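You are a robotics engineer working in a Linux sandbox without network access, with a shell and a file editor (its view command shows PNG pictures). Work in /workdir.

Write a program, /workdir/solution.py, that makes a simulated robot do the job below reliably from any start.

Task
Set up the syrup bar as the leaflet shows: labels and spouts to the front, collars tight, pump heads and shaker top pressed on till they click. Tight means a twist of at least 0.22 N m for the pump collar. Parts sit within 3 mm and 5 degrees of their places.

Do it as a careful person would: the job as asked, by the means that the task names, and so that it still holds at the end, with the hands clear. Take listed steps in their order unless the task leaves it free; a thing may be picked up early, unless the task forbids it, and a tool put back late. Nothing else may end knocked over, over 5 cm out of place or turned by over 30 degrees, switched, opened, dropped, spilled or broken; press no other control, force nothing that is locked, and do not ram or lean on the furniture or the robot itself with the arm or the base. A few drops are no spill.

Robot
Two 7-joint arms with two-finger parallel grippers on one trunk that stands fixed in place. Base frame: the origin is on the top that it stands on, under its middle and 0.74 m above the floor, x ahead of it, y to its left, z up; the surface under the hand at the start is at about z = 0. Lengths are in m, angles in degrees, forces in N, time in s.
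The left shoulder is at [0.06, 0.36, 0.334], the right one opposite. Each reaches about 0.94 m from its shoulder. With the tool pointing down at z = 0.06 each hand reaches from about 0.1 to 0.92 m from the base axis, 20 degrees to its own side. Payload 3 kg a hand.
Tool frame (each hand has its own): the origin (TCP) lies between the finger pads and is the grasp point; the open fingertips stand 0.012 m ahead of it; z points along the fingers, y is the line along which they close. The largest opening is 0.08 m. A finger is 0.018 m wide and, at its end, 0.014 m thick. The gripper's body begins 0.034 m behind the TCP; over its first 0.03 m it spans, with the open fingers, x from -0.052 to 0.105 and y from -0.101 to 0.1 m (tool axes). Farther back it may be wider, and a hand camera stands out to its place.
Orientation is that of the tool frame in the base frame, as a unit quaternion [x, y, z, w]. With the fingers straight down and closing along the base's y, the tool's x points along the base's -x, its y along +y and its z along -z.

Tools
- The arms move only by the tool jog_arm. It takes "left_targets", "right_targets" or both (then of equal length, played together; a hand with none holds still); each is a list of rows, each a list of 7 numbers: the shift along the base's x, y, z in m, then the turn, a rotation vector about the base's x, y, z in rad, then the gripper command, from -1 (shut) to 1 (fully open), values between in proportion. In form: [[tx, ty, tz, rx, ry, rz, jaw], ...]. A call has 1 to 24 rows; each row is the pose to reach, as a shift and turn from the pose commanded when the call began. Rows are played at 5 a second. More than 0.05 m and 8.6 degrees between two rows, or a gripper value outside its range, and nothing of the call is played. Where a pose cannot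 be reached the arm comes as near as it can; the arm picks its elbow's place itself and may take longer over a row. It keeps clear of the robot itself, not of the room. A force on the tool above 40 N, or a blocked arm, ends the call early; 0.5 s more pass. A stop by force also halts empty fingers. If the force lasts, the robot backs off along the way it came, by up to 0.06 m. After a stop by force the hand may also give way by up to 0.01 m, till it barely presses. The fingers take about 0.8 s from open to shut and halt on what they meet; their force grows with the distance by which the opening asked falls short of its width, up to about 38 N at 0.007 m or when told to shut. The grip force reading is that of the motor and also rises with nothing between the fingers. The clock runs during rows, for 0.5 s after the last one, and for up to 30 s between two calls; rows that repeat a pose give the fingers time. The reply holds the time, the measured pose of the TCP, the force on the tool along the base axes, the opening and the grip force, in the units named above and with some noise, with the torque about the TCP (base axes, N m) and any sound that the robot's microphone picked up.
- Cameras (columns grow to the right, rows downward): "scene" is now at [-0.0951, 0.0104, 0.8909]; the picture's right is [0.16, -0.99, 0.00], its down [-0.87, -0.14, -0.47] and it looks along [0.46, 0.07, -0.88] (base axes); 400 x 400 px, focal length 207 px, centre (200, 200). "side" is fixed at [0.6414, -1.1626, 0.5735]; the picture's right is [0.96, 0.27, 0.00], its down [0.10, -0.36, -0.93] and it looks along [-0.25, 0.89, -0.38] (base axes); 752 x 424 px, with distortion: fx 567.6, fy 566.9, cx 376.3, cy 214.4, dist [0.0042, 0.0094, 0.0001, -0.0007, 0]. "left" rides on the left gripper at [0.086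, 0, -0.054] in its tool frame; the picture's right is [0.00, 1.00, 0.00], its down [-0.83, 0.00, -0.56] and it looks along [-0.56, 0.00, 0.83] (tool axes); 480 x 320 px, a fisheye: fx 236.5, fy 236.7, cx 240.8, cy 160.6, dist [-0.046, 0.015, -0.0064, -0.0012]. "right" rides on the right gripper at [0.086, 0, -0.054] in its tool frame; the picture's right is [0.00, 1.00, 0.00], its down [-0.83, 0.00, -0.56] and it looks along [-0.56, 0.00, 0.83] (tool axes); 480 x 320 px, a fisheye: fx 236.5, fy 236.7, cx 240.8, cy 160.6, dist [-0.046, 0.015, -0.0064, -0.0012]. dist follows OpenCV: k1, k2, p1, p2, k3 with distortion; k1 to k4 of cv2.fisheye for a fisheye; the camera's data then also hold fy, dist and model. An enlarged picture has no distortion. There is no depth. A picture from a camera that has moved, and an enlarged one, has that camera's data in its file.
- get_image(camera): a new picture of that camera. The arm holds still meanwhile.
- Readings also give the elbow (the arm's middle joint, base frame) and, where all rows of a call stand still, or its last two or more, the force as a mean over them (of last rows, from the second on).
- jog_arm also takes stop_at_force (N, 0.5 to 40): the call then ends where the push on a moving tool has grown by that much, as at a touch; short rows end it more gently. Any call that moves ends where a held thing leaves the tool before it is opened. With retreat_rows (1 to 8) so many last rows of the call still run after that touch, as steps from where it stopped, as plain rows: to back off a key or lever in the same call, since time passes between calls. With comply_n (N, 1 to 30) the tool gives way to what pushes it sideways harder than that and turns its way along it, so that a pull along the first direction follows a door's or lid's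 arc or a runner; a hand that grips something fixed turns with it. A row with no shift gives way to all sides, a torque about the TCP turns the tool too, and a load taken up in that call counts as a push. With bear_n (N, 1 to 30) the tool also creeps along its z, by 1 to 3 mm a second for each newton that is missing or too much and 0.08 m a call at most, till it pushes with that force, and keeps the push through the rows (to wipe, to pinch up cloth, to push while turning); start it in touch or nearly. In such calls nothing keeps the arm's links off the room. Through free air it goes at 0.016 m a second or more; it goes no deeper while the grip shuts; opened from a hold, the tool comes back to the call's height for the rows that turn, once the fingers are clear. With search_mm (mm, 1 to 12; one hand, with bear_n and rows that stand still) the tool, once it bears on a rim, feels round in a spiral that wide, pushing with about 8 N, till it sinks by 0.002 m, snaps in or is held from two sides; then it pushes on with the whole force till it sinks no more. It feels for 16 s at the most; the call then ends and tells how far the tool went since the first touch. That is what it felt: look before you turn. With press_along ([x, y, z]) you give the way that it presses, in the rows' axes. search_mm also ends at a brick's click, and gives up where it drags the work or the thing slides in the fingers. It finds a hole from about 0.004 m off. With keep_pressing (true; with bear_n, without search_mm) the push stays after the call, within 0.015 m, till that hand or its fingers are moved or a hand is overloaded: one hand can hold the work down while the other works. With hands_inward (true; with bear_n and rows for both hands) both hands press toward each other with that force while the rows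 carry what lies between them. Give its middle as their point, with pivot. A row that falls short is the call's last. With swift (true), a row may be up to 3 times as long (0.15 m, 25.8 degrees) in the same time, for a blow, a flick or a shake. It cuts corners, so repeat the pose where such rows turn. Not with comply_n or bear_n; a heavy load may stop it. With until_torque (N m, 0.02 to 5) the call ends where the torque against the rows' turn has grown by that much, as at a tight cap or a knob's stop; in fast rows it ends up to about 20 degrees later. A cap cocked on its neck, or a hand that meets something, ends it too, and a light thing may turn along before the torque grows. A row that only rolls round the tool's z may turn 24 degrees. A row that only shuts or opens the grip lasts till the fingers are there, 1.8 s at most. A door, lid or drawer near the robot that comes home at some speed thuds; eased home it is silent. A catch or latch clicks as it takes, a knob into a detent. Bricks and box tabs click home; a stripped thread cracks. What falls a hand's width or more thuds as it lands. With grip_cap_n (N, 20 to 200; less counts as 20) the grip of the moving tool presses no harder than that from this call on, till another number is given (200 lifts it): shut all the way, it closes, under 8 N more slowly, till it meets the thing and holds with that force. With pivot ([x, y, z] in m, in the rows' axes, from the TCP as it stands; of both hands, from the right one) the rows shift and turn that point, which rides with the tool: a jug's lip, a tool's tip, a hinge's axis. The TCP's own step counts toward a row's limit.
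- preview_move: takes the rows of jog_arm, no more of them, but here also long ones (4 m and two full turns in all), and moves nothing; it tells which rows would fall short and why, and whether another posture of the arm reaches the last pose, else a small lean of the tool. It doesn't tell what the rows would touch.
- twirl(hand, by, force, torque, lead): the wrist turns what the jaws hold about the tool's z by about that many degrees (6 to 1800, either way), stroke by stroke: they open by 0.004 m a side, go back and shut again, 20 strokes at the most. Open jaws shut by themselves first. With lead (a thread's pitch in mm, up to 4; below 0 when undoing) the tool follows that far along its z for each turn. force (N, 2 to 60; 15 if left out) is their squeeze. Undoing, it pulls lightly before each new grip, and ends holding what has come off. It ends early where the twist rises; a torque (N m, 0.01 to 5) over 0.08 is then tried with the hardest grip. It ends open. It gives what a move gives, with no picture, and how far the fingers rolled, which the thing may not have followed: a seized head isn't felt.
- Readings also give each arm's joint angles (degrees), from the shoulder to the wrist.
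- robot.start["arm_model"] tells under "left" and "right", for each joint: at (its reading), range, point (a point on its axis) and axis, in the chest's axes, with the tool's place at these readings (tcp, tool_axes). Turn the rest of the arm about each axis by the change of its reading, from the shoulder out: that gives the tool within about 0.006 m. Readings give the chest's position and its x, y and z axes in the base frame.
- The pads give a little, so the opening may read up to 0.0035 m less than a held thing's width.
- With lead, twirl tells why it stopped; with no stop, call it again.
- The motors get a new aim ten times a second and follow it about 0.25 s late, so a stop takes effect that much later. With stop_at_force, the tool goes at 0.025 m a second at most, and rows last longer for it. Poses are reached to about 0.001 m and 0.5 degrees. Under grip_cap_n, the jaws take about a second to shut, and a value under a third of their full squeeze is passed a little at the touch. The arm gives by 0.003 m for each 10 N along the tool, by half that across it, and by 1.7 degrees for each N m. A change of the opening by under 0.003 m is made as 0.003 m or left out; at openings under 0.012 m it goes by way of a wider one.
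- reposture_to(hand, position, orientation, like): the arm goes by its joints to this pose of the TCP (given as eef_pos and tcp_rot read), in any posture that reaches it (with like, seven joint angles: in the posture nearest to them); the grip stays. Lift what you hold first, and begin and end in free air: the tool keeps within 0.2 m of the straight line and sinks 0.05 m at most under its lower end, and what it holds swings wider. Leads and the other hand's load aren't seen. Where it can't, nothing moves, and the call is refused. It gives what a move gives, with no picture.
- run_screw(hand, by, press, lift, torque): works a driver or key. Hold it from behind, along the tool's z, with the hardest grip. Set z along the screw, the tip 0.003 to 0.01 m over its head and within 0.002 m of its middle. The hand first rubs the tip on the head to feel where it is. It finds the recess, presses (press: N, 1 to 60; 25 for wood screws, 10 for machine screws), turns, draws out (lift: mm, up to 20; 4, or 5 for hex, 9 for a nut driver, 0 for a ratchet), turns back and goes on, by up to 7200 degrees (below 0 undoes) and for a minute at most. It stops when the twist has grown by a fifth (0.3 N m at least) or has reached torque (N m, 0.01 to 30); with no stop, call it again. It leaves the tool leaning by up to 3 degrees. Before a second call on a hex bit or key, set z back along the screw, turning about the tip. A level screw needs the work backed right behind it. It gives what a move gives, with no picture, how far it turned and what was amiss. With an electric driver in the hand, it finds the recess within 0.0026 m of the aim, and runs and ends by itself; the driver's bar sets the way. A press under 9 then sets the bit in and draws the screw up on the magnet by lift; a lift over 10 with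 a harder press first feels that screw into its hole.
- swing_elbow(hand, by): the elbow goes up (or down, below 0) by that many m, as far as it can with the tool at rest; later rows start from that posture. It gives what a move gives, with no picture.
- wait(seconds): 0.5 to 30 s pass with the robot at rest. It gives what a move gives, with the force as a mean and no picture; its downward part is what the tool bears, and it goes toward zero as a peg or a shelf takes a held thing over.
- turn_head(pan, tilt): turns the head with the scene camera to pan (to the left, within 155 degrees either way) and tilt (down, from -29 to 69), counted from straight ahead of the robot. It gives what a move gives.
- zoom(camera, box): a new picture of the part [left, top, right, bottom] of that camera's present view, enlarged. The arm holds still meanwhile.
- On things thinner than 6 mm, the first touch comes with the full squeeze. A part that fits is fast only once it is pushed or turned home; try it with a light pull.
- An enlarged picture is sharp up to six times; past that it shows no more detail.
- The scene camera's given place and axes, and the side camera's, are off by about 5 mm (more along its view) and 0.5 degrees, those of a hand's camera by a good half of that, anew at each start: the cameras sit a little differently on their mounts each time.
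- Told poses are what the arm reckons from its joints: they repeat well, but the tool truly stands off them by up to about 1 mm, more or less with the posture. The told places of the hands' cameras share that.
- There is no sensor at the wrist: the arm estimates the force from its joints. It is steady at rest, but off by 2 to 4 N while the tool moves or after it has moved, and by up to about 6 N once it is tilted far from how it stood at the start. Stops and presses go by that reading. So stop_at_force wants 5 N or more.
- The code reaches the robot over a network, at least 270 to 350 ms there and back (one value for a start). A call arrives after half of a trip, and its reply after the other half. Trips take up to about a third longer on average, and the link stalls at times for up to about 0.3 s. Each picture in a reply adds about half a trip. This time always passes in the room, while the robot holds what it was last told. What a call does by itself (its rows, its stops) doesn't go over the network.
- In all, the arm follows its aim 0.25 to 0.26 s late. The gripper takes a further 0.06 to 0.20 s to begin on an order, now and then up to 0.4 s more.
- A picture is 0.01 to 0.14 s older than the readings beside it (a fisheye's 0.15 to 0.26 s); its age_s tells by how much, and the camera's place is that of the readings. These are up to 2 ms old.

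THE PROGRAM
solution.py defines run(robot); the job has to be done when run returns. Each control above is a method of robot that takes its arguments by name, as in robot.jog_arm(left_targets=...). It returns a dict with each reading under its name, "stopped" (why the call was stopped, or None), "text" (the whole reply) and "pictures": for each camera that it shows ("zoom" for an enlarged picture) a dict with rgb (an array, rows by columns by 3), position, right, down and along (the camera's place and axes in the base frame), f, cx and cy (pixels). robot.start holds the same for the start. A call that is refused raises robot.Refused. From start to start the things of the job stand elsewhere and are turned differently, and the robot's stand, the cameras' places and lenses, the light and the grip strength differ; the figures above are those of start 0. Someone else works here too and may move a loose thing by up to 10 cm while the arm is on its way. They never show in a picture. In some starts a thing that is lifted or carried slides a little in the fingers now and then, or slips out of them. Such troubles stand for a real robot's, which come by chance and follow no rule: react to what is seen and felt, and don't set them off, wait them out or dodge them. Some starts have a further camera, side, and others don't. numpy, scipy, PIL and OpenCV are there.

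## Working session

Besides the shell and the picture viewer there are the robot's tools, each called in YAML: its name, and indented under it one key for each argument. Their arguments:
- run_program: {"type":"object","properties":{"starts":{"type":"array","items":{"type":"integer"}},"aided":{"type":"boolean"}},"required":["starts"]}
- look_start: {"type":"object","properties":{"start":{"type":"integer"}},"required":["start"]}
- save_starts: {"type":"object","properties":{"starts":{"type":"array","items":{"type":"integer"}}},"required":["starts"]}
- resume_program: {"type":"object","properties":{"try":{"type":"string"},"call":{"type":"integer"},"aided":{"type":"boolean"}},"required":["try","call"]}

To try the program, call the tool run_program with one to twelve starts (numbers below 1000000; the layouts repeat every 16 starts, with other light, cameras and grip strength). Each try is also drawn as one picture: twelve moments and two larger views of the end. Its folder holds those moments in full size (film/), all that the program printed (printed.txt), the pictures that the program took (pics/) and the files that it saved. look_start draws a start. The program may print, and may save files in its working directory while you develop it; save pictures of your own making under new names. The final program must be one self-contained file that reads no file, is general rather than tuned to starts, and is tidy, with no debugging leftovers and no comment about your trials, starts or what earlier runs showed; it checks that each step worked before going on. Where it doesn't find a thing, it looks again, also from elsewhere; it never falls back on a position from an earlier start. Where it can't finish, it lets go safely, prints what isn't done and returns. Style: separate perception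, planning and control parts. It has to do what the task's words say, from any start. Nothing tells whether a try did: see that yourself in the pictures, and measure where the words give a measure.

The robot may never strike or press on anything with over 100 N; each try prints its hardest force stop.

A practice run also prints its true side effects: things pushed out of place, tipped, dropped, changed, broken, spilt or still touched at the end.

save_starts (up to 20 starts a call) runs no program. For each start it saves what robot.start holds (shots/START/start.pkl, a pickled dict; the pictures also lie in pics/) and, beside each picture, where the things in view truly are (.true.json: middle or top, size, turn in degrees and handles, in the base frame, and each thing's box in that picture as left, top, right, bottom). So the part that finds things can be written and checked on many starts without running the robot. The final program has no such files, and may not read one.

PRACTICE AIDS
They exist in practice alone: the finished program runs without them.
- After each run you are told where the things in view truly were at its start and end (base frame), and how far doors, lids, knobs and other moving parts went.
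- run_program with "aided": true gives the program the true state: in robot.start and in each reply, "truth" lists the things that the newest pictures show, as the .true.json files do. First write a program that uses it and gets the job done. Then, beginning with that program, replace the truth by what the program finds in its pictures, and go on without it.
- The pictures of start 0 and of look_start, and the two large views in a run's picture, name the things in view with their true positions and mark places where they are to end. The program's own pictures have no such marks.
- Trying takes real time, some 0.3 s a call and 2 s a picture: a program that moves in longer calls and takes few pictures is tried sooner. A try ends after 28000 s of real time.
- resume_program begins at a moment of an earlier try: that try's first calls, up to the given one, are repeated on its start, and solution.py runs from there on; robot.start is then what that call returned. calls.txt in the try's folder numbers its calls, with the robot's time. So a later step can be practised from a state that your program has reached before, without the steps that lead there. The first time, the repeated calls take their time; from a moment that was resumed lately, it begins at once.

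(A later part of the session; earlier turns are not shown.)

```bash
cd /workdir; wc -l dev/*.py; cat dev/build.py; cat dev/p0_head.py dev/p1_shapes.py
```

```text
    40 dev/base_x.py
     9 dev/build.py
    90 dev/devtail.py
    15 dev/fitlib.py
    12 dev/kin0.py
    57 dev/kin1.py
    40 dev/lib.py
    54 dev/off.py
    20 dev/offjob.py
   128 dev/p0_head.py
   157 dev/p1_shapes.py
   267 dev/p2a_fit.py
   152 dev/p2b_find.py
   299 dev/p3_plan.py
   219 dev/p3b_grasp.py
   133 dev/p4_move.py
   334 dev/p5_job.py
     5 dev/show.py
    29 dev/t1.py
    14 dev/t10.py
    21 dev/t11.py
    16 dev/t12.py
    15 dev/t12b.py
    12 dev/t13.py
    15 dev/t14.py
    27 dev/t15.py
    12 dev/t1b.py
    49 dev/t2.py
    17 dev/t3.py
     7 dev/t3b.py
     3 dev/t4.py
    21 dev/t5.py
    24 dev/t6.py
    15 dev/t7.py
    17 dev/t8.py
    24 dev/t8b.py
     9 dev/t9.py
    22 dev/t_dbg.py
    32 dev/t_reach.py
    19 dev/x1.py
    20 dev/x2.py
    19 dev/x3.py
    48 dev/x_data.py
    15 dev/x_survey.py
  2553 total
import sys
# usage: build.py final | build.py part1 part2 ... (dev build with logger)
P='/workdir/dev/'
ALL=['p0_head','p1_shapes','p2a_fit','p2b_find','p3_plan','p3b_grasp','p4_move','p5_job']
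args=sys.argv[1:]
if args==['final']: parts=ALL
elif args and args[0]=='dev': parts=ALL+['devtail']+args[1:]
else: parts=args
open('/workdir/solution.py','w').write(''.join(open(P+p+'.py').read() for p in parts))
"""Sets up the syrup bar as its leaflet shows.

The file has four parts: the shapes of the things, perception (finding things and measuring their
poses in pictures), planning (arm postures and collision-free ways) and control (moves, skills and
the order of the job). Lengths are in metres and angles in radians unless a name says otherwise.
"""
from dataclasses import dataclass, field, replace
from functools import cached_property

import cv2
import numpy as np
from scipy import ndimage
from scipy.sparse import csr_matrix
from scipy.sparse.csgraph import dijkstra
from scipy.spatial import cKDTree
from scipy.spatial.transform import Rotation

HANDS = ("left", "right")
OTHER = {"left": "right", "right": "left"}
UP = np.array([0.0, 0.0, 1.0])
DEG = np.pi / 180


class Trouble(Exception):
    """A step did not go as it should."""


def pose(position=(0, 0, 0), rotation=None):
    T = np.eye(4)
    T[:3, 3] = position
    if rotation is not None:
        T[:3, :3] = rotation
    return T


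def turn(axis, angle):
    return Rotation.from_euler(axis, angle).as_matrix()


def upright(x, y, z=0.0, yaw=0.0):
    return pose((x, y, z), turn("z", yaw))


def shifted(T, shift):
    return pose(T[:3, 3] + shift, T[:3, :3])


def raised(T, height):
    return shifted(T, height * UP)


def backed(T, distance):
    return shifted(T, -distance * T[:3, 2])


def inverse(T):
    return pose(-T[:3, :3].T @ T[:3, 3], T[:3, :3].T)


def apply(T, points):
    return np.asarray(points) @ T[:3, :3].T + T[:3, 3]


def yaw_of(T):
    return np.arctan2(T[1, 0] - T[0, 1], T[0, 0] + T[1, 1])


def lean_of(T):
    return np.arccos(np.clip(T[2, 2], -1, 1))


def wrap(angle, period=2 * np.pi):
    return (angle + period / 2) % period - period / 2


def unit(v):
    return v / (np.linalg.norm(v, axis=-1, keepdims=True) + 1e-12)


def rotation_between(A, B):
    """The rotation vector, in base axes, that takes pose A's axes to pose B's."""
    return Rotation.from_matrix(B[:3, :3] @ A[:3, :3].T).as_rotvec()


def apart(A, B):
    return np.linalg.norm(A[:2, 3] - B[:2, 3])


def tool_pose(position, heading, tilt=0.0):
    """Fingers down, the hand camera looking toward `heading`; `tilt` leans the fingers that way too."""
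    return pose(position, turn("z", heading) @ turn("y", np.pi - tilt))


@dataclass
class Solid:
    """A box, or with `radius` a box rounded in plan (an upright cylinder if it has no width)."""
    frame: np.ndarray
    half: tuple
    radius: float = 0.0

    def moved(self, T):
        return Solid(T @ self.frame, self.half, self.radius)


def box(x, y, z):
    bounds = np.array([x, y, z], float)
    return Solid(pose(bounds.mean(1)), tuple(np.diff(bounds)[:, 0] / 2))


def cylinder(radius, z, x=0.0, y=0.0):
    return Solid(pose((x, y, np.mean(z))), (0.0, 0.0, (z[1] - z[0]) / 2), radius)


def moved(solids, T):
    return [solid.moved(T) for solid in solids]


def distances(solids, points):
    """Signed distances from points (..., 3) to each solid: (..., len(solids))."""
    frames = np.array([s.frame for s in solids], np.float32)
    axes = frames[:, :3, :3].transpose(1, 2, 0).reshape(3, -1)
    origins = np.einsum("sij,si->js", frames[:, :3, :3], frames[:, :3, 3])
    flat = np.asarray(points, np.float32).reshape(-1, 3)
    d = np.abs((flat @ axes).reshape(len(flat), 3, -1) - origins) - np.array([s.half for s in solids], np.float32).T
    plan = (np.hypot(np.maximum(d[:, 0], 0), np.maximum(d[:, 1], 0)) + np.minimum(np.maximum(d[:, 0], d[:, 1]), 0)
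            - np.array([s.radius for s in solids], np.float32))
    out = np.hypot(np.maximum(plan, 0), np.maximum(d[:, 2], 0)) + np.minimum(np.maximum(plan, d[:, 2]), 0)
    return out.reshape(np.shape(points)[:-1] + (len(solids),))


# ======================================================================================================
# The things. A thing's frame stands at the middle of its foot, z up, with its front toward -y.
# ======================================================================================================

def segment(a, b, spacing):
    a, b = np.array(a, float), np.array(b, float)
    count = max(2, int(np.linalg.norm(b - a) / spacing))
    t = (np.arange(count)[:, None] + 0.75) / (count + 0.5)
    return np.hstack([a + t * (b - a), np.tile(unit(b - a), (count, 1))])


def circle(radius, z, count, x=0.0, y=0.0):
    angle = np.arange(count) * 2 * np.pi / count
    c, s, one = np.cos(angle), np.sin(angle), np.ones(count)
    return np.stack([x + radius * c, y + radius * s, z * one, -s, c, 0 * one], 1)


def rectangle(x, y, z, spacing, corner=0.0):
    return ([segment((x[0] + corner, v, z), (x[1] - corner, v, z), spacing) for v in y]
            + [segment((u, y[0] + corner, z), (u, y[1] - corner, z), spacing) for u in x])


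def span(middle, half):
    return middle - half, middle + half


def walls(x, y, z, thickness):
    return [box((x[0], x[0] + thickness), y, z), box((x[1] - thickness, x[1]), y, z),
            box(x, (y[0], y[0] + thickness), z), box(x, (y[1] - thickness, y[1]), z)]


@dataclass(eq=False)
class Shape:
    """`creases` are rows of edge points with their tangents and `barrels` (radius, z0, z1) the round parts whose
    outline is seen. `opaque` solids hide what lies behind them and `bulk` is kept clear of. `lid` is the height of
    the level face that is looked for, and the edges repeat after a turn by `symmetry` (0 for any turn)."""
    name: str
    creases: list
    opaque: list
    bulk: list
    barrels: list = field(default_factory=list)
    lid: float = 0.0
    symmetry: float = 0.0

    @property
    def radius(self):
        return np.linalg.norm(np.vstack(self.creases)[:, :2], axis=1).max()

    def edges(self, eye):
        rows = list(self.creases)
        for radius, z0, z1 in self.barrels:
            if np.hypot(eye[0], eye[1]) > 2 * radius:
                for side in (-1, 1):
                    angle = np.arctan2(eye[1], eye[0]) + side * np.arccos(radius / np.hypot(eye[0], eye[1]))
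                    x, y = radius * np.cos(angle), radius * np.sin(angle)
                    rows.append(segment((x, y, z0), (x, y, z1), max(radius / 6, 0.001)))
        return rows


FLOOR_Z = 0.016
POCKET_X, POCKET_Y = (-0.152, -0.076, 0.0, 0.076), 0.0255
RING_X, TROUGH_X, TROUGH_Y = 0.152, -0.038, -0.0335


def stand_shape():
    plate = span(0, 0.1948), span(0, 0.0623)
    rim, bed = (span(TROUGH_X, 0.15), span(TROUGH_Y, 0.025)), (span(TROUGH_X, 0.146), span(TROUGH_Y, 0.021))
    creases = rectangle(*plate, FLOOR_Z - 0.0003, 0.005, 0.003) + rectangle(*plate, 0.0003, 0.005, 0.003)
    creases += rectangle(*rim, 0.022, 0.008) + rectangle(*bed, 0.022, 0.008) + rectangle(*bed, FLOOR_Z, 0.008)
    creases += [circle(0.0276, 0.036, 36, RING_X, POCKET_Y), circle(0.0247, 0.036, 36, RING_X, POCKET_Y),
                circle(0.0276, FLOOR_Z, 24, RING_X, POCKET_Y)]
    opaque = [box(*plate, (0.001, FLOOR_Z - 0.001)), cylinder(0.0276, (0.01, 0.036), RING_X, POCKET_Y)] + walls(*rim, (0.01, 0.022), 0.004)
    for x in POCKET_X:
        for half, z, spacing in ((0.031, 0.044, 0.005), (0.028, 0.044, 0.005), (0.031, FLOOR_Z, 0.008), (0.026, FLOOR_Z, 0.008)):
            creases += rectangle(span(x, half), span(POCKET_Y, half), z, spacing)
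        opaque += walls(span(x, 0.031), span(POCKET_Y, 0.031), (0.01, 0.044), 0.003)
    bulk = [box(*plate, (0, 0.022)), box((-0.183, 0.107), span(POCKET_Y, 0.031), (0, 0.044)),
            cylinder(0.028, (0, 0.036), RING_X, POCKET_Y)]
    return Shape("stand", creases, opaque, bulk, lid=FLOOR_Z, symmetry=2 * np.pi)


def flask_shape(name):
    side = span(0, 0.0245)
    creases = rectangle(side, side, 0.103, 0.002) + rectangle(span(0, 0.025), span(0, 0.025), 0.0, 0.004, 0.003)
    creases += [segment((x, y, 0.003), (x, y, 0.098), 0.005) for x in side for y in side]
    creases += [circle(0.0135, 0.1346, 16), circle(0.0096, 0.1346, 12), circle(0.0232, 0.103, 32)]
    body = box(side, side, (0.001, 0.103))
    return Shape(name, creases, [body], [body, cylinder(0.015, (0.1, 0.135))], [(0.0135, 0.12, 0.134)], 0.103, np.pi / 2)


def round_shape(name, steps, rings, lid):
    """A turned part from its steps (radius, z0, z1) and its visible rings (radius, z)."""
    solids = [cylinder(radius, (z0, z1)) for radius, z0, z1 in steps]
    return Shape(name, [circle(radius, z, int(16 + 1800 * radius)) for radius, z in rings], solids, solids, steps, lid)


def stacked(lower, upper, height):
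    """The shape of one turned part with another on it."""
    lift = upright(0, 0, height)
    return replace(lower, creases=lower.creases + [rows + [0, 0, height, 0, 0, 0] for rows in upper.creases],
                   opaque=lower.opaque + moved(upper.opaque, lift),
                   barrels=lower.barrels + [(radius, z0 + height, z1 + height) for radius, z0, z1 in upper.barrels])


def head_shape():
    body = round_shape("pump head", [(0.014, 0, 0.0188)], [(0.014, 0.0188), (0.012, 0.0209), (0.014, 0.0)], 0.02)
    spout = [segment((x, -0.015, z), (x, -0.055, z), 0.002) for x in span(0, 0.004) for z in (0.019, 0.012)]
    tip = segment((-0.004, -0.0549, 0.019), (0.004, -0.0549, 0.019), 0.0015)
    solids = body.bulk + [box(span(0, 0.004), (-0.055, -0.01), (0.012, 0.019))]
    return replace(body, creases=body.creases + spout + [tip], opaque=solids, bulk=solids, symmetry=2 * np.pi)


def top_shape():
    body = round_shape("shaker top", [(0.0232, 0.0, 0.0141)], [(0.0232, 0.0), (0.0231, 0.0141), (0.0217, 0.016)], 0.016)
    dots = [circle(0.0015, 0.016, 8, *middle[:2]) for radius, count in ((0, 1), (0.00687, 6), (0.01371, 12))
            for middle in circle(radius, 0, count)]
    return replace(body, creases=body.creases + dots, symmetry=np.pi / 3)


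def trough_shape():
    x, y = span(0, 0.145), span(0, 0.02)
    creases = (rectangle(x, y, 0.0195, 0.002, 0.006) + rectangle(span(0, 0.1435), span(0, 0.0185), 0.0198, 0.002, 0.006)
               + rectangle(x, y, 0.001, 0.004, 0.006))
    creases = [rows[::3] if len(rows) > 30 else rows for rows in creases]
    return Shape("drip trough", creases, [box(x, y, (0, 0.0195))], walls(x, y, (0, 0.02), 0.0015), lid=0.02, symmetry=np.pi)


def rack_shape():
    x, y = span(0, 0.109), span(0, 0.0217)
    creases = rectangle(x, y, RACK_Z, 0.004) + [circle(0.0136, RACK_Z + 0.0015, 16, hole) for hole in RACK_HOLES]
    return Shape("rack", creases, [box(x, y, (RACK_Z - 0.012, RACK_Z))], [box(x, span(0, 0.031), (0, RACK_Z))],
                 lid=RACK_Z, symmetry=np.pi)


def leaflet_shape():
    lean = pose(rotation=turn("x", 60 * DEG))
    flat = rectangle(span(0, 0.212), (0, 0.302), 0, 0.008) + rectangle((0.01, 0.196), (0.015, 0.074), 0, 0.003)
    creases = [np.hstack([apply(lean, rows[:, :3]), apply(lean, rows[:, 3:])]) for rows in flat]
    bulk = [box(span(0, 0.214), (0, 0.306), (-0.02, 0)).moved(lean), box(span(0, 0.214), (0.12, 0.2), (0, 0.2))]
    return Shape("leaflet", creases, bulk[:1], bulk, symmetry=2 * np.pi)


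RACK_Z, RACK_HOLES = 0.122, (-0.078, -0.026, 0.026, 0.078)
STAND, TROUGH, HEAD, TOP = stand_shape(), trough_shape(), head_shape(), top_shape()
FLASKS = [flask_shape(flavour + " flask") for flavour in ("cake batter", "chocolate", "raspberry", "mint")]
RACK, LEAFLET = rack_shape(), leaflet_shape()
PUMP = round_shape("pump", [(0.003, 0.001, 0.064), (0.009, 0.081, 0.116), (0.0136, 0.116, 0.1175), (0.006, 0.1175, 0.145), (0.004, 0.146, 0.155)],
                   [(0.003, 0.0005), (0.0135, 0.1175), (0.006, 0.1448), (0.004, 0.155), (0.003, 0.156)], 0.1175)
COLLAR = round_shape("pump collar", [(0.0184, 0.0, 0.013)], [(0.0177, 0.0171), (0.0065, 0.0171), (0.0182, 0.0)], 0.017)
COLLAR.opaque = COLLAR.bulk = COLLAR.bulk + [cylinder(0.0177, (0.013, 0.0171))]
SHAKER = round_shape("sprinkle shaker", [(0.022, 0.002, 0.0547)],
                     [(0.022, 0.0), (0.022, 0.0547), (0.0188, 0.0575), (0.0165, 0.0575), (0.0196, 0.0666), (0.0166, 0.0676)], 0.03)
SHAKER.bulk = SHAKER.bulk + [cylinder(0.0196, (0.054, 0.068))]
COLLAR_Z = 0.1035
COLLARED_PUMP = stacked(PUMP, COLLAR, COLLAR_Z)
```

```bash
cd /workdir; cat dev/p2a_fit.py
```

```text
# ======================================================================================================
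# Perception, part 1: pictures, and poses measured from the edges in them
# ======================================================================================================

CAMERA_ON_TOOL = pose((0.086, 0, -0.054), np.array([[0, -0.8272, -0.5619], [1, 0, 0], [0, -0.5619, 0.8272]]))
RESTING = np.array([0.02, 0.02, 0.0002, 0.001, 0.001, 0.5])
UNCALIBRATED = np.array([0.02, 0.02, 0.004, 0.005, 0.005, 0.5])
HELD_FIRM = np.array([0.001, 0.001, 0.0004, 0.007, 0.007, 0.03])
HELD_LOOSELY = np.array([0.004, 0.001, 0.004, 0.01, 0.08, 0.1])


def twist(values):
    return pose(values[:3], Rotation.from_rotvec(values[3:]).as_matrix())


def sample(image, uv):
    flat = np.asarray(uv, np.float32).reshape(-1, 2)
    padded = np.resize(flat, (max(1, -(-len(flat) // 1024)), 1024, 2))
    values = cv2.remap(image, padded, None, cv2.INTER_LINEAR, borderMode=cv2.BORDER_REPLICATE)
    return values.reshape((-1,) + image.shape[2:])[:len(flat)].reshape(np.shape(uv)[:-1] + image.shape[2:])


def hidden(points, eye, solids, slack=0.0003):
    """Which points have one of the solids between them and the eye."""
    result = np.zeros(len(points), bool)
    if not len(solids):
        return result
    centres = np.array([solid.frame[:3, 3] for solid in solids]) - eye
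    sizes = np.linalg.norm([np.add(solid.half, (solid.radius, 0, 0)) for solid in solids], axis=1)
    grazed = (centres ** 2).sum(1)[:, None] - (centres @ unit(points - eye).T) ** 2 < sizes[:, None] ** 2
    for k in np.flatnonzero(grazed.any(1)):
        solid, back, chosen = solids[k], inverse(solids[k].frame), grazed[k] & ~result
        start = apply(back, points[chosen])
        ray = apply(back, eye) - start + 1e-9
        half = np.array(solid.half) + [solid.radius, solid.radius, 0] - slack
        a, b = (-half - start) / ray, (half - start) / ray
        enter, leave = np.minimum(a, b).max(1), np.maximum(a, b).min(1)
        if solid.radius:
            square = (ray[:, :2] ** 2).sum(1)
            middle = -(start[:, :2] * ray[:, :2]).sum(1) / square
            reach = middle ** 2 - ((start[:, :2] ** 2).sum(1) - half[0] ** 2) / square
            enter = np.maximum(enter, middle - np.sqrt(np.maximum(reach, 0)))
            leave = np.minimum(leave, middle + np.sqrt(np.maximum(reach, 0)))
        result[chosen] = np.maximum(enter, 0) < np.minimum(leave, 1)
    return result


@dataclass
class Tones:
    """The smoothed logarithm of a picture's colours, with the size of its slope's noise."""
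    image: np.ndarray
    noise: float
    blur: float

    @cached_property
    def edges(self):
        """For each pixel, twice the direction across an edge, as a vector that is as long as the edge is clear."""
        gx, gy = (cv2.Sobel(self.image, cv2.CV_32F, *order, scale=1 / 8) for order in ((1, 0), (0, 1)))
        xx, yy, xy = (np.einsum("ijk,ijk->ij", a, b) for a, b in ((gx, gx), (gy, gy), (gx, gy)))
        window = 2 * int(self.blur + 0.5) + 1
        scale = cv2.dilate(xx + yy, np.ones((window, window))) + (2.5 * self.noise) ** 2
        return np.dstack([(xx - yy) / scale, 2 * xy / scale]).astype(np.float32)


class Picture:
    """A picture with its camera. `mount` corrects the told pose; `blockers` are solids that may hide things."""

    def __init__(self, data, camera, mount=np.eye(4), blockers=()):
        self.rgb, self.camera, self.blockers = data["rgb"], camera, list(blockers)
        axes = Rotation.from_matrix(np.column_stack([data["right"], data["down"], data["along"]])).as_matrix()
        self.told = pose(data["position"], axes)
        self.pose = self.told @ mount
        self.focal = np.array([data["f"], data.get("fy", data["f"])])
        self.centre = np.array([data["cx"], data["cy"]]) - (0.5 if camera == "scene" else 0.0)
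        self.fisheye = data["dist"] if data.get("model") == "fisheye" else None
        self.size = np.array(self.rgb.shape[1::-1])
        self.logarithm = np.log(self.rgb + np.float32(0.15 * np.percentile(self.rgb[::4, ::4], 75) + 2))
        self._tones = {}

    @property
    def eye(self):
        return self.pose[:3, 3]

    def project(self, points):
        local = (points - self.eye) @ self.pose[:3, :3]
        if self.fisheye is None:
            return local[..., :2] / np.maximum(local[..., 2:], 1e-4) * self.focal + self.centre
        radius = np.linalg.norm(local[..., :2], axis=-1, keepdims=True) + 1e-12
        angle = np.minimum(np.arctan2(radius, local[..., 2:]), 1.4)
        bent = angle * np.polyval(np.r_[self.fisheye[::-1], 1], angle ** 2)
        return local[..., :2] / radius * bent * self.focal + self.centre

    def shows(self, uv, border=3):
        u, v = np.moveaxis(uv, -1, 0)
        inside = (u > border) & (v > border) & (u < self.size[0] - 1 - border) & (v < self.size[1] - 1 - border)
        return inside if self.fisheye is None else inside & (np.linalg.norm(uv - self.centre, axis=-1) < 0.48 * self.size[0])

    def grain(self, point):
        """The size of a pixel at this point."""
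        return np.linalg.norm(point - self.eye) / self.focal[0]

    def tones(self, blur):
        blur = 2 ** (round(2 * np.log2(max(blur, 0.7))) / 2)
        if blur not in self._tones:
            image = cv2.GaussianBlur(self.logarithm, (0, 0), blur)
            noise = np.median(np.linalg.norm(np.diff(image[::5], axis=1), axis=-1)) + 0.004 / blur
            self._tones[blur] = Tones(image, noise, blur)
        return self._tones[blur]


class Outline:
    """The edge points of a shape at pose T that a picture shows, or with `whole` all that face its camera."""

    def __init__(self, shape, T, picture, whole=False):
        eye = apply(inverse(T), picture.eye)
        rows = np.vstack(shape.edges(eye))
        keep = ~hidden(rows[:, :3], eye, shape.opaque) & (np.abs((unit(rows[:, :3] - eye) * rows[:, 3:]).sum(1)) < 0.96)
        if not whole:
            points = apply(T, rows[keep, :3])
            keep[keep] = picture.shows(picture.project(points)) & ~hidden(points, picture.eye, picture.blockers)
        self.picture, self.index, self.local = picture, np.flatnonzero(keep), rows[keep]
        self.place(T)

    def place(self, T):
        self.points = apply(T, self.local[:, :3])
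        self.uv = self.picture.project(self.points)
        self.along = unit(self.picture.project(self.points + 1e-5 * self.local[:, 3:] @ T[:3, :3].T) - self.uv)
        self.across = self.along[:, ::-1] * [1, -1]

    def match(self, reach):
        """For each point: how far off the likeliest edge within `reach` lies, how sure that is, and
        the direction in space in which that distance is counted."""
        picture = self.picture
        slopes = np.stack([((picture.project(self.points + 1e-5 * axis) - self.uv) * self.across).sum(1) / 1e-5
                           for axis in np.eye(3)], 1)
        scale = np.linalg.norm(slopes, axis=1)
        pixels = max(reach * np.median(scale), 1.3)
        blur = max(pixels / 5, 0.8)
        tones = picture.tones(blur)
        steps = np.arange(-pixels - 1.5 * blur, pixels + 1.6 * blur, blur / 2)
        steps -= steps.mean()
        strip = (self.uv[:, None, None] + steps[:, None, None] * self.across[:, None, None]
                 + blur * np.array([-3, -1, 1, 3])[:, None] * self.along[:, None, None])
        slope = np.gradient(sample(tones.image, strip), blur / 2, axis=1)
        strength = np.linalg.norm(slope.mean(2), axis=-1)
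        ragged = slope.var(2).sum(-1)[:, 1:-1]
        before, here, after = strength[:, :-2], strength[:, 1:-1], strength[:, 2:]
        offsets = steps[1:-1] + blur / 4 * np.clip((after - before) / np.maximum(2 * here - before - after, 1e-9), -1, 1)
        clear = np.where((here > before) & (here >= after), here ** 2 / (here ** 2 + (1.5 * tones.noise) ** 2 + 2 * ragged), 0)
        merit = clear * (here / strength.max(1, keepdims=True).clip(1e-9)) ** 0.7 * np.exp(-(offsets / pixels) ** 2)
        best = (np.arange(len(merit)), merit.argmax(1))
        sure = clear[best] * np.clip(1 - (offsets[best] / pixels) ** 2, 0, 1) ** 2
        return offsets[best] / scale, sure, slopes / scale[:, None]


@dataclass
class Fit:
    pose: np.ndarray
    support: float
    count: int


def levers(points, directions, frame):
    """How a distance along each direction grows with a twist of the points in `frame`."""
    return np.hstack([directions @ frame[:3, :3], np.cross(points - frame[:3, 3], directions) @ frame[:3, :3]])


def refine(shape, T, pictures, freedom=RESTING, reach=0.002, axes=None, expected=None):
    """Draws the shape's edges onto those in the pictures. `freedom` is how far the pose is likely to be
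    from `expected`, as shifts and turns in the frame `axes`."""
    expected = T if expected is None else expected
    axes = expected if axes is None else axes
    change = inverse(axes) @ T @ inverse(expected) @ axes
    state = np.r_[change[:3, 3], Rotation.from_matrix(change[:3, :3]).as_rotvec()]
    finest = max(0.0004, 1.3 * min(p.grain(T[:3, 3]) for p in pictures))
    fit = Fit(T, 0.0, 0)
    for window in np.r_[np.geomspace(max(reach, finest), finest, 6), finest, finest]:
        normal, pull, sures = np.diag(freedom ** -2.0), -state / freedom ** 2, []
        for outline in (Outline(shape, T, picture) for picture in pictures):
            if len(outline.points) > 5:
                offsets, sure, directions = outline.match(window)
                J = levers(outline.points, directions, shifted(axes, axes[:3, :3] @ state[:3]))
                weight = sure * min(1, 100 / len(sure)) / (0.6 * window) ** 2
                normal, pull = normal + J.T @ (J * weight[:, None]), pull + J.T @ (weight * offsets)
                sures.append(sure)
        if not sures:
            break
        state = state + np.linalg.solve(normal, pull)
        T = axes @ twist(state) @ inverse(axes) @ expected
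        fit = Fit(T, np.concatenate(sures).mean(), sum(map(len, sures)))
    return fit


def search(shape, guesses, shifts, picture, step, keep=3):
    """The poses among all guesses, each moved by all shifts, whose edges lie best on the picture's."""
    edges = picture.tones(0.7 * step / picture.grain(guesses[0][:3, 3])).edges
    scores = np.zeros((len(guesses), len(shifts)))
    for k, T in enumerate(guesses):
        outline = Outline(shape, T, picture)
        every = len(outline.points) // 120 + 1
        points, (nx, ny) = outline.points[::every], outline.across[::every].T
        uv = picture.project(points + shifts[:, None])
        seen = picture.shows(uv)
        agreement = np.einsum("spk,kp->sp", sample(edges, uv), [nx * nx - ny * ny, 2 * nx * ny])
        scores[k] = (agreement * seen).sum(1) / (seen.sum(1) + 10)
    found = []
    for _ in range(keep):
        k, i = np.unravel_index(scores.argmax(), scores.shape)
        found.append(shifted(guesses[k], shifts[i]))
        near = [j for j, T in enumerate(guesses) if np.linalg.norm(rotation_between(T, guesses[k])) < 15 * DEG]
        scores[np.ix_(near, np.linalg.norm(shifts - shifts[i], axis=1) < 2.5 * step)] = -1
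    return found


def grid_of(step, *spans):
    """Shifts within an ellipse whose half axes are the given vectors."""
    counts = [max(1, int(round(np.linalg.norm(v) / step))) for v in spans]
    t = np.stack(np.meshgrid(*[np.linspace(-1, 1, 2 * n + 1) for n in counts]), -1).reshape(-1, len(spans))
    return t[np.linalg.norm(t, axis=1) < 1.1] @ np.array(spans)


def locate(shape, T, picture, radius, swing=0.0, freedom=RESTING):
    """The best fit of an upright shape within `radius` of T, and turned by up to `swing` from it."""
    step = max(radius / 14, 0.0007, 0.8 * picture.grain(T[:3, 3]))
    swing = min(swing, shape.symmetry / 2)
    count = int(np.ceil(swing * shape.radius / (2 * step)))
    guesses = [T @ upright(0, 0, 0, yaw) for yaw in np.linspace(-swing, swing, 2 * count + 1) * (count > 0)]
    if freedom[2] > 0.002:
        guesses = [shifted(G, depth * picture.pose[:3, 2]) for G in guesses for depth in freedom[2] * np.linspace(-2, 2, 7)]
    starts = search(shape, guesses, grid_of(step, (radius, 0, 0), (0, radius, 0)), picture, step)
    return max((refine(shape, start, [picture], freedom, 2 * step) for start in starts), key=lambda fit: fit.support)


def locate_in_hand(shape, T, tool, picture):
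    """The fit of a shape that is held at T, unless one that has slid along the pads, or turned between them, fits better."""
    firm = refine(shape, T, [picture], HELD_FIRM, 0.0012, tool)
    pitches = np.linspace(-1, 1, 2 * int(np.linalg.norm(T[:3, 3] - tool[:3, 3]) / 0.02 + shape.radius / 0.012) + 3) * 10 * DEG
    yaws = np.linspace(-1, 1, 7) * 9 * DEG if shape in (HEAD, *FLASKS) else [0.0]
    guesses = [tool @ pose(rotation=turn("y", pitch)) @ inverse(tool) @ T @ upright(0, 0, 0, yaw) for pitch in pitches for yaw in yaws]
    starts = [firm.pose] + search(shape, guesses, grid_of(0.0008, 0.007 * tool[:3, 0], 0.007 * tool[:3, 2]), picture, 0.0008)
    slid = max((refine(shape, start, [picture], HELD_LOOSELY, 0.0015, tool, T) for start in starts), key=lambda fit: fit.support)
    return slid if slid.support > firm.support + 0.15 else firm


def calibrate(shape, pictures, seen_at, known=None):
    """Fits a resting shape's pose, unless it is `known`, together with the error of the camera's mount, starting
    from where each picture by itself shows it. Returns the fit and the mount."""
    spread = np.r_[RESTING if known is None else [0.0003] * 6, [0.003] * 3, [0.006] * 3]
    state = np.zeros(12)
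    T = upright(*seen_at[0][:2, 3], 0, yaw_of(seen_at[0])) if known is None else known
    in_camera = [inverse(picture.pose) @ seen for picture, seen in zip(pictures, seen_at)]
    for round_, window in enumerate((0.001, 0.001, 0.001, 0.001, 0.001, 0.0008, 0.0008)):
        normal, pull, sures = np.diag(spread ** -2.0), -state / spread ** 2, []
        for picture, seen in zip(pictures, in_camera):
            picture.pose = picture.told @ twist(state[6:])
            joint = T @ twist(state[:6])
            outline = Outline(shape, picture.pose @ seen if round_ < 4 else joint, picture)
            offsets, sure, directions = outline.match(window)
            offsets = offsets + ((outline.points - apply(joint, outline.local[:, :3])) * directions).sum(1)
            J = np.hstack([levers(outline.points, directions, joint), -levers(outline.points, directions, picture.pose)])
            weight = sure * min(1, 30 / len(sure)) / 0.0007 ** 2 / (1 + (round_ > 1) * (offsets / 0.001) ** 2)
            normal, pull = normal + J.T @ (J * weight[:, None]), pull + J.T @ (weight * offsets)
            sures.append(sure)
        state = state + np.linalg.solve(normal, pull)
    return Fit(T @ twist(state[:6]), min(sure.mean() for sure in sures), sum(map(len, sures))), twist(state[6:])
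```

```bash
cd /workdir; cat dev/p2b_find.py
```

```text
# ======================================================================================================
# Perception, part 2: finding the things on the table
# ======================================================================================================

WHOLE_AREA = np.array([[-0.02, 0.78], [-0.85, 0.85]])


@dataclass
class Paint:
    """The tint that a thing shows at the points `core` (its brightness, redness and blueness against the table's),
    and the share of its edges that can be made out from afar."""
    core: np.ndarray
    tint: tuple
    spread: tuple
    clarity: float = 0.62

    def likeness(self, colours, table):
        tints = (colours - table) @ [[1 / 3, 1, 0], [1 / 3, -1, -1], [1 / 3, 0, 1]]
        return np.exp(-0.5 * (tints - self.tint) ** 2 @ np.power(self.spread, -2)).astype(np.float32)


def lattice(xs, ys, zs):
    return np.stack(np.meshgrid(xs, ys, zs), -1).reshape(-1, 3)


def rings(z, *radii):
    return np.vstack([circle(radius, z, 12)[:, :3] for radius in radii])


FLASK_CORE = lattice((-0.02, 0.02), (-0.02, 0.02), (0.04, 0.06, 0.08, 0.09, 0.1))
PAINTS = {
    STAND: Paint(lattice(np.linspace(-0.18, 0.18, 12), (-0.05, 0, 0.05), [0.03]), (-0.8, 0, 0.1), (0.35, 0.17, 0.14), 0.5),
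    RACK: Paint(lattice((-0.1, -0.052, 0, 0.052, 0.1), (-0.015, 0, 0.015), [RACK_Z]), (-0.1, 0.12, -0.17), (0.3, 0.08, 0.08), 0.72),
    TROUGH: Paint(lattice(np.linspace(-0.13, 0.13, 9), (-0.01, 0, 0.01), [0.02]), (0.1, -0.07, 0.13), (0.45, 0.12, 0.09), 0.56),
    FLASKS[0]: Paint(FLASK_CORE, (0.05, 0, -0.2), (0.3, 0.07, 0.08)),
    FLASKS[1]: Paint(FLASK_CORE, (-0.86, 0.11, 0.02), (0.35, 0.12, 0.1)),
    FLASKS[2]: Paint(FLASK_CORE, (-0.72, 0.6, 0.15), (0.35, 0.22, 0.12)),
    FLASKS[3]: Paint(FLASK_CORE, (-0.5, -0.45, -0.32), (0.35, 0.2, 0.17)),
    SHAKER: Paint(rings(0.03, 0.007, 0.014, 0.02), (-0.07, 0.23, 0.14), (0.3, 0.12, 0.08), 0.38),
    HEAD: Paint(rings(0.02, 0.007), (-0.75, -0.1, 0.17), (0.35, 0.12, 0.1), 0.7),
    COLLAR: Paint(rings(0.017, 0.012), (-0.15, 0.12, -0.54), (0.45, 0.15, 0.2), 0.75),
    TOP: Paint(rings(0.016, 0.01, 0.018), (0.1, -0.08, 0.14), (0.6, 0.15, 0.12), 0.48),
}


def plan_view(picture, z, step, area):
    """The picture's colours on a level grid at height z, the grid's points, and which of them it shows."""
    x, y = (np.arange(low, high, step) for low, high in area)
    points = np.stack([*np.meshgrid(x, y), np.full((len(y), len(x)), z)], -1)
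    uv = picture.project(points)
    coarse = points[::4, ::4]
    covered = hidden(coarse.reshape(-1, 3), picture.eye, picture.blockers).reshape(coarse.shape[:2])
    shown = picture.shows(uv) & ~np.repeat(np.repeat(covered, 4, 0), 4, 1)[:len(y), :len(x)]
    blur = 0.4 * step / picture.grain(points.mean((0, 1)))
    return sample(picture.tones(blur).image, uv), points, shown


def table_colour(picture, area):
    colours, _, shown = plan_view(picture, 0, 0.004, area)
    return np.median(colours[shown] if shown.any() else colours.reshape(-1, 3), axis=0)


def table_edges(picture, table):
    """The table's area, from where its colour ends at the sides and from the dark gap at its far edge."""
    colours, points, shown = plan_view(picture, 0, 0.004, np.array([[0.3, 0.92], [-1.0, 1.0]]))
    x, y = points[0, :, 0], points[:, 0, 1]
    plain = Paint(None, (-0.1, 0, 0), (0.45, 0.12, 0.15)).likeness(colours, table) > 0.25
    share = (plain & shown)[:, x < 0.75].sum(1) / shown[:, x < 0.75].sum(1).clip(1)
    left = y[(y > 0.42) & ((ndimage.maximum_filter1d(share, 15, origin=-7) < 0.2) | (y == y[-1]))][0]
    brightness = np.median(colours[(y > left - 1.0) & (y < left)].mean(-1), axis=0)
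    far = x[x > 0.7][np.gradient(brightness)[x > 0.7].argmin()]
    return np.array([[WHOLE_AREA[0, 0], far], [WHOLE_AREA[1, 0], left]])


def lid_template(shape, yaw, step, half):
    """Layers that correlate with edge directions along the lid's outline and with the right colour inside it."""
    rows, spin = np.vstack(shape.creases), np.exp(1j * yaw)
    rows = rows[np.abs(rows[:, 2] - shape.lid) < 0.0025]
    edge, along, core = ((v[:, 0] + 1j * v[:, 1]) * spin for v in (rows, rows[:, 3:], PAINTS[shape].core))
    template = np.zeros((2 * half + 1, 2 * half + 1, 3), np.float32)
    for layer, (places, weights) in enumerate(((edge, -(along ** 2).real), (edge, -(along ** 2).imag), (core, 0.5))):
        cells = tuple(np.round(v / step).astype(int) + half for v in (places.imag, places.real))
        np.add.at(template[..., layer], cells, weights / max(1, len(places)))
    return template


def lid_matches(shape, picture, area, table):
    """Upright poses within the area at which the picture looks most like the shape's lid, the best first."""
    step = max(np.clip(shape.radius / 30, 0.0008, 0.003), picture.grain(np.r_[area.mean(1), 0]))
    half = int(shape.radius / step) + 1
    colours, points, shown = plan_view(picture, shape.lid, step, area + [-half * step, half * step])
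    if shown.sum() < 100:
        return
    image = cv2.GaussianBlur(colours, (0, 0), 0.6)
    noise = np.median(np.linalg.norm(np.diff(image, axis=1), axis=-1)[shown[:, 1:]]) + 0.004
    likeness = PAINTS[shape].likeness(cv2.GaussianBlur(colours, (0, 0), 0.0015 / step), table) * shown
    layers = cv2.GaussianBlur(np.dstack([Tones(image, noise, 1).edges * shown[..., None], likeness]), (0, 0), 0.6)
    likely = cv2.dilate(cv2.GaussianBlur(likeness, (0, 0), 0.005 / step), np.ones((int(max(0.025, shape.radius) / step),) * 2)) > 0.35
    patches = ndimage.find_objects(ndimage.label(likely[half:-half, half:-half])[0])
    points, best = points[half:-half, half:-half], np.zeros(np.subtract(shown.shape, 2 * half), np.float32)
    best_yaw = np.zeros(best.shape)
    for yaw in np.linspace(0, shape.symmetry, int(shape.symmetry * half / 2.5) + 1, endpoint=False):
        template = lid_template(shape, yaw, step, half)
        for patch in patches:
            score = cv2.matchTemplate(layers[tuple(slice(s.start, s.stop + 2 * half) for s in patch)], template, cv2.TM_CCORR)
            best_yaw[patch][score > best[patch]], best[patch] = yaw, np.maximum(best[patch], score)
    while best.max() > 0.2:
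        cell = np.unravel_index(best.argmax(), best.shape)
        yield upright(*points[cell][:2], 0, best_yaw[cell])
        cv2.circle(best, (int(cell[1]), int(cell[0])), int(min(1.5 * shape.radius, 0.035) / step), 0, -1)


def spot(shape, picture, area, count, taken=(), freedom=RESTING):
    """Sightings (score, pose) of the shape standing within the area and clear of the solids `taken`, the surest first."""
    table, paint, found = table_colour(picture, area), PAINTS[shape], []
    for T in lid_matches(shape, picture, area, table):
        if len(taken) and distances(taken, apply(T, paint.core * [1, 1, 0] + 0.01 * UP)).min() < 0:
            continue
        yaws = (0, np.pi) if shape is STAND else (0,)
        fit = max((locate(shape, T @ upright(0, 0, 0, yaw), picture, 0.009, 0, freedom) for yaw in yaws), key=lambda fit: fit.support)
        colour = np.median(sample(picture.tones(1).image, picture.project(apply(fit.pose, paint.core))), axis=0)
        share = fit.count / len(Outline(shape, fit.pose, picture, whole=True).points)
        found.append((fit.support / paint.clarity * paint.likeness(colour, table) ** 0.3 * min(1, share / 0.7), fit.pose))
        if len(found) == count + 2:
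            break
    return sorted(found, key=lambda sighting: -sighting[0])


def spot_leaflet(picture, area):
    guesses = [upright(0.56, area[1, 1] - 0.65, 0, yaw) for yaw in np.arange(-115, -64, 2.5) * DEG]
    starts = search(LEAFLET, guesses, grid_of(0.006, (0.16, 0, 0), (0, 0.35, 0)), picture, 0.006, 2)
    return max((locate(LEAFLET, start, picture, 0.035, 2 * DEG) for start in starts), key=lambda fit: fit.support)


def label_signs(T, picture):
    """For each face of a flask that the picture shows well (by quarter turns from its front): how much it looks like
    the label, which has dark lettering on paper under a coloured band."""
    x, z = np.arange(-0.015, 0.015, 0.0004), np.arange(0.036, 0.086, 0.0004)
    signs = {}
    for quarter in range(4):
        face = T @ upright(0, 0, 0, quarter * np.pi / 2)
        points = apply(face, lattice(x, [-0.025], z)).reshape(len(x), len(z), 3)
        uv, probes = picture.project(points), points[::12, ::12].reshape(-1, 3)
        facing = unit(picture.eye - points.mean((0, 1))) @ -face[:3, 1]
        if facing > 0.27 and picture.shows(uv).all() and hidden(probes, picture.eye, picture.blockers).mean() < 0.2:
            colours = sample(picture.tones(0.7).image, uv)
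            strokes = cv2.morphologyEx(colours.mean(-1), cv2.MORPH_BLACKHAT, np.ones((1, 31)))
            paper, band = (np.median(colours[:, np.abs(z - height) < 0.004], axis=(0, 1)) for height in (0.067, 0.081))
            signs[quarter] = np.sqrt(np.percentile(strokes[:, np.abs(z - 0.054) < 0.009], 90) * max(0.0, (paper - band).max()))
    return signs
```

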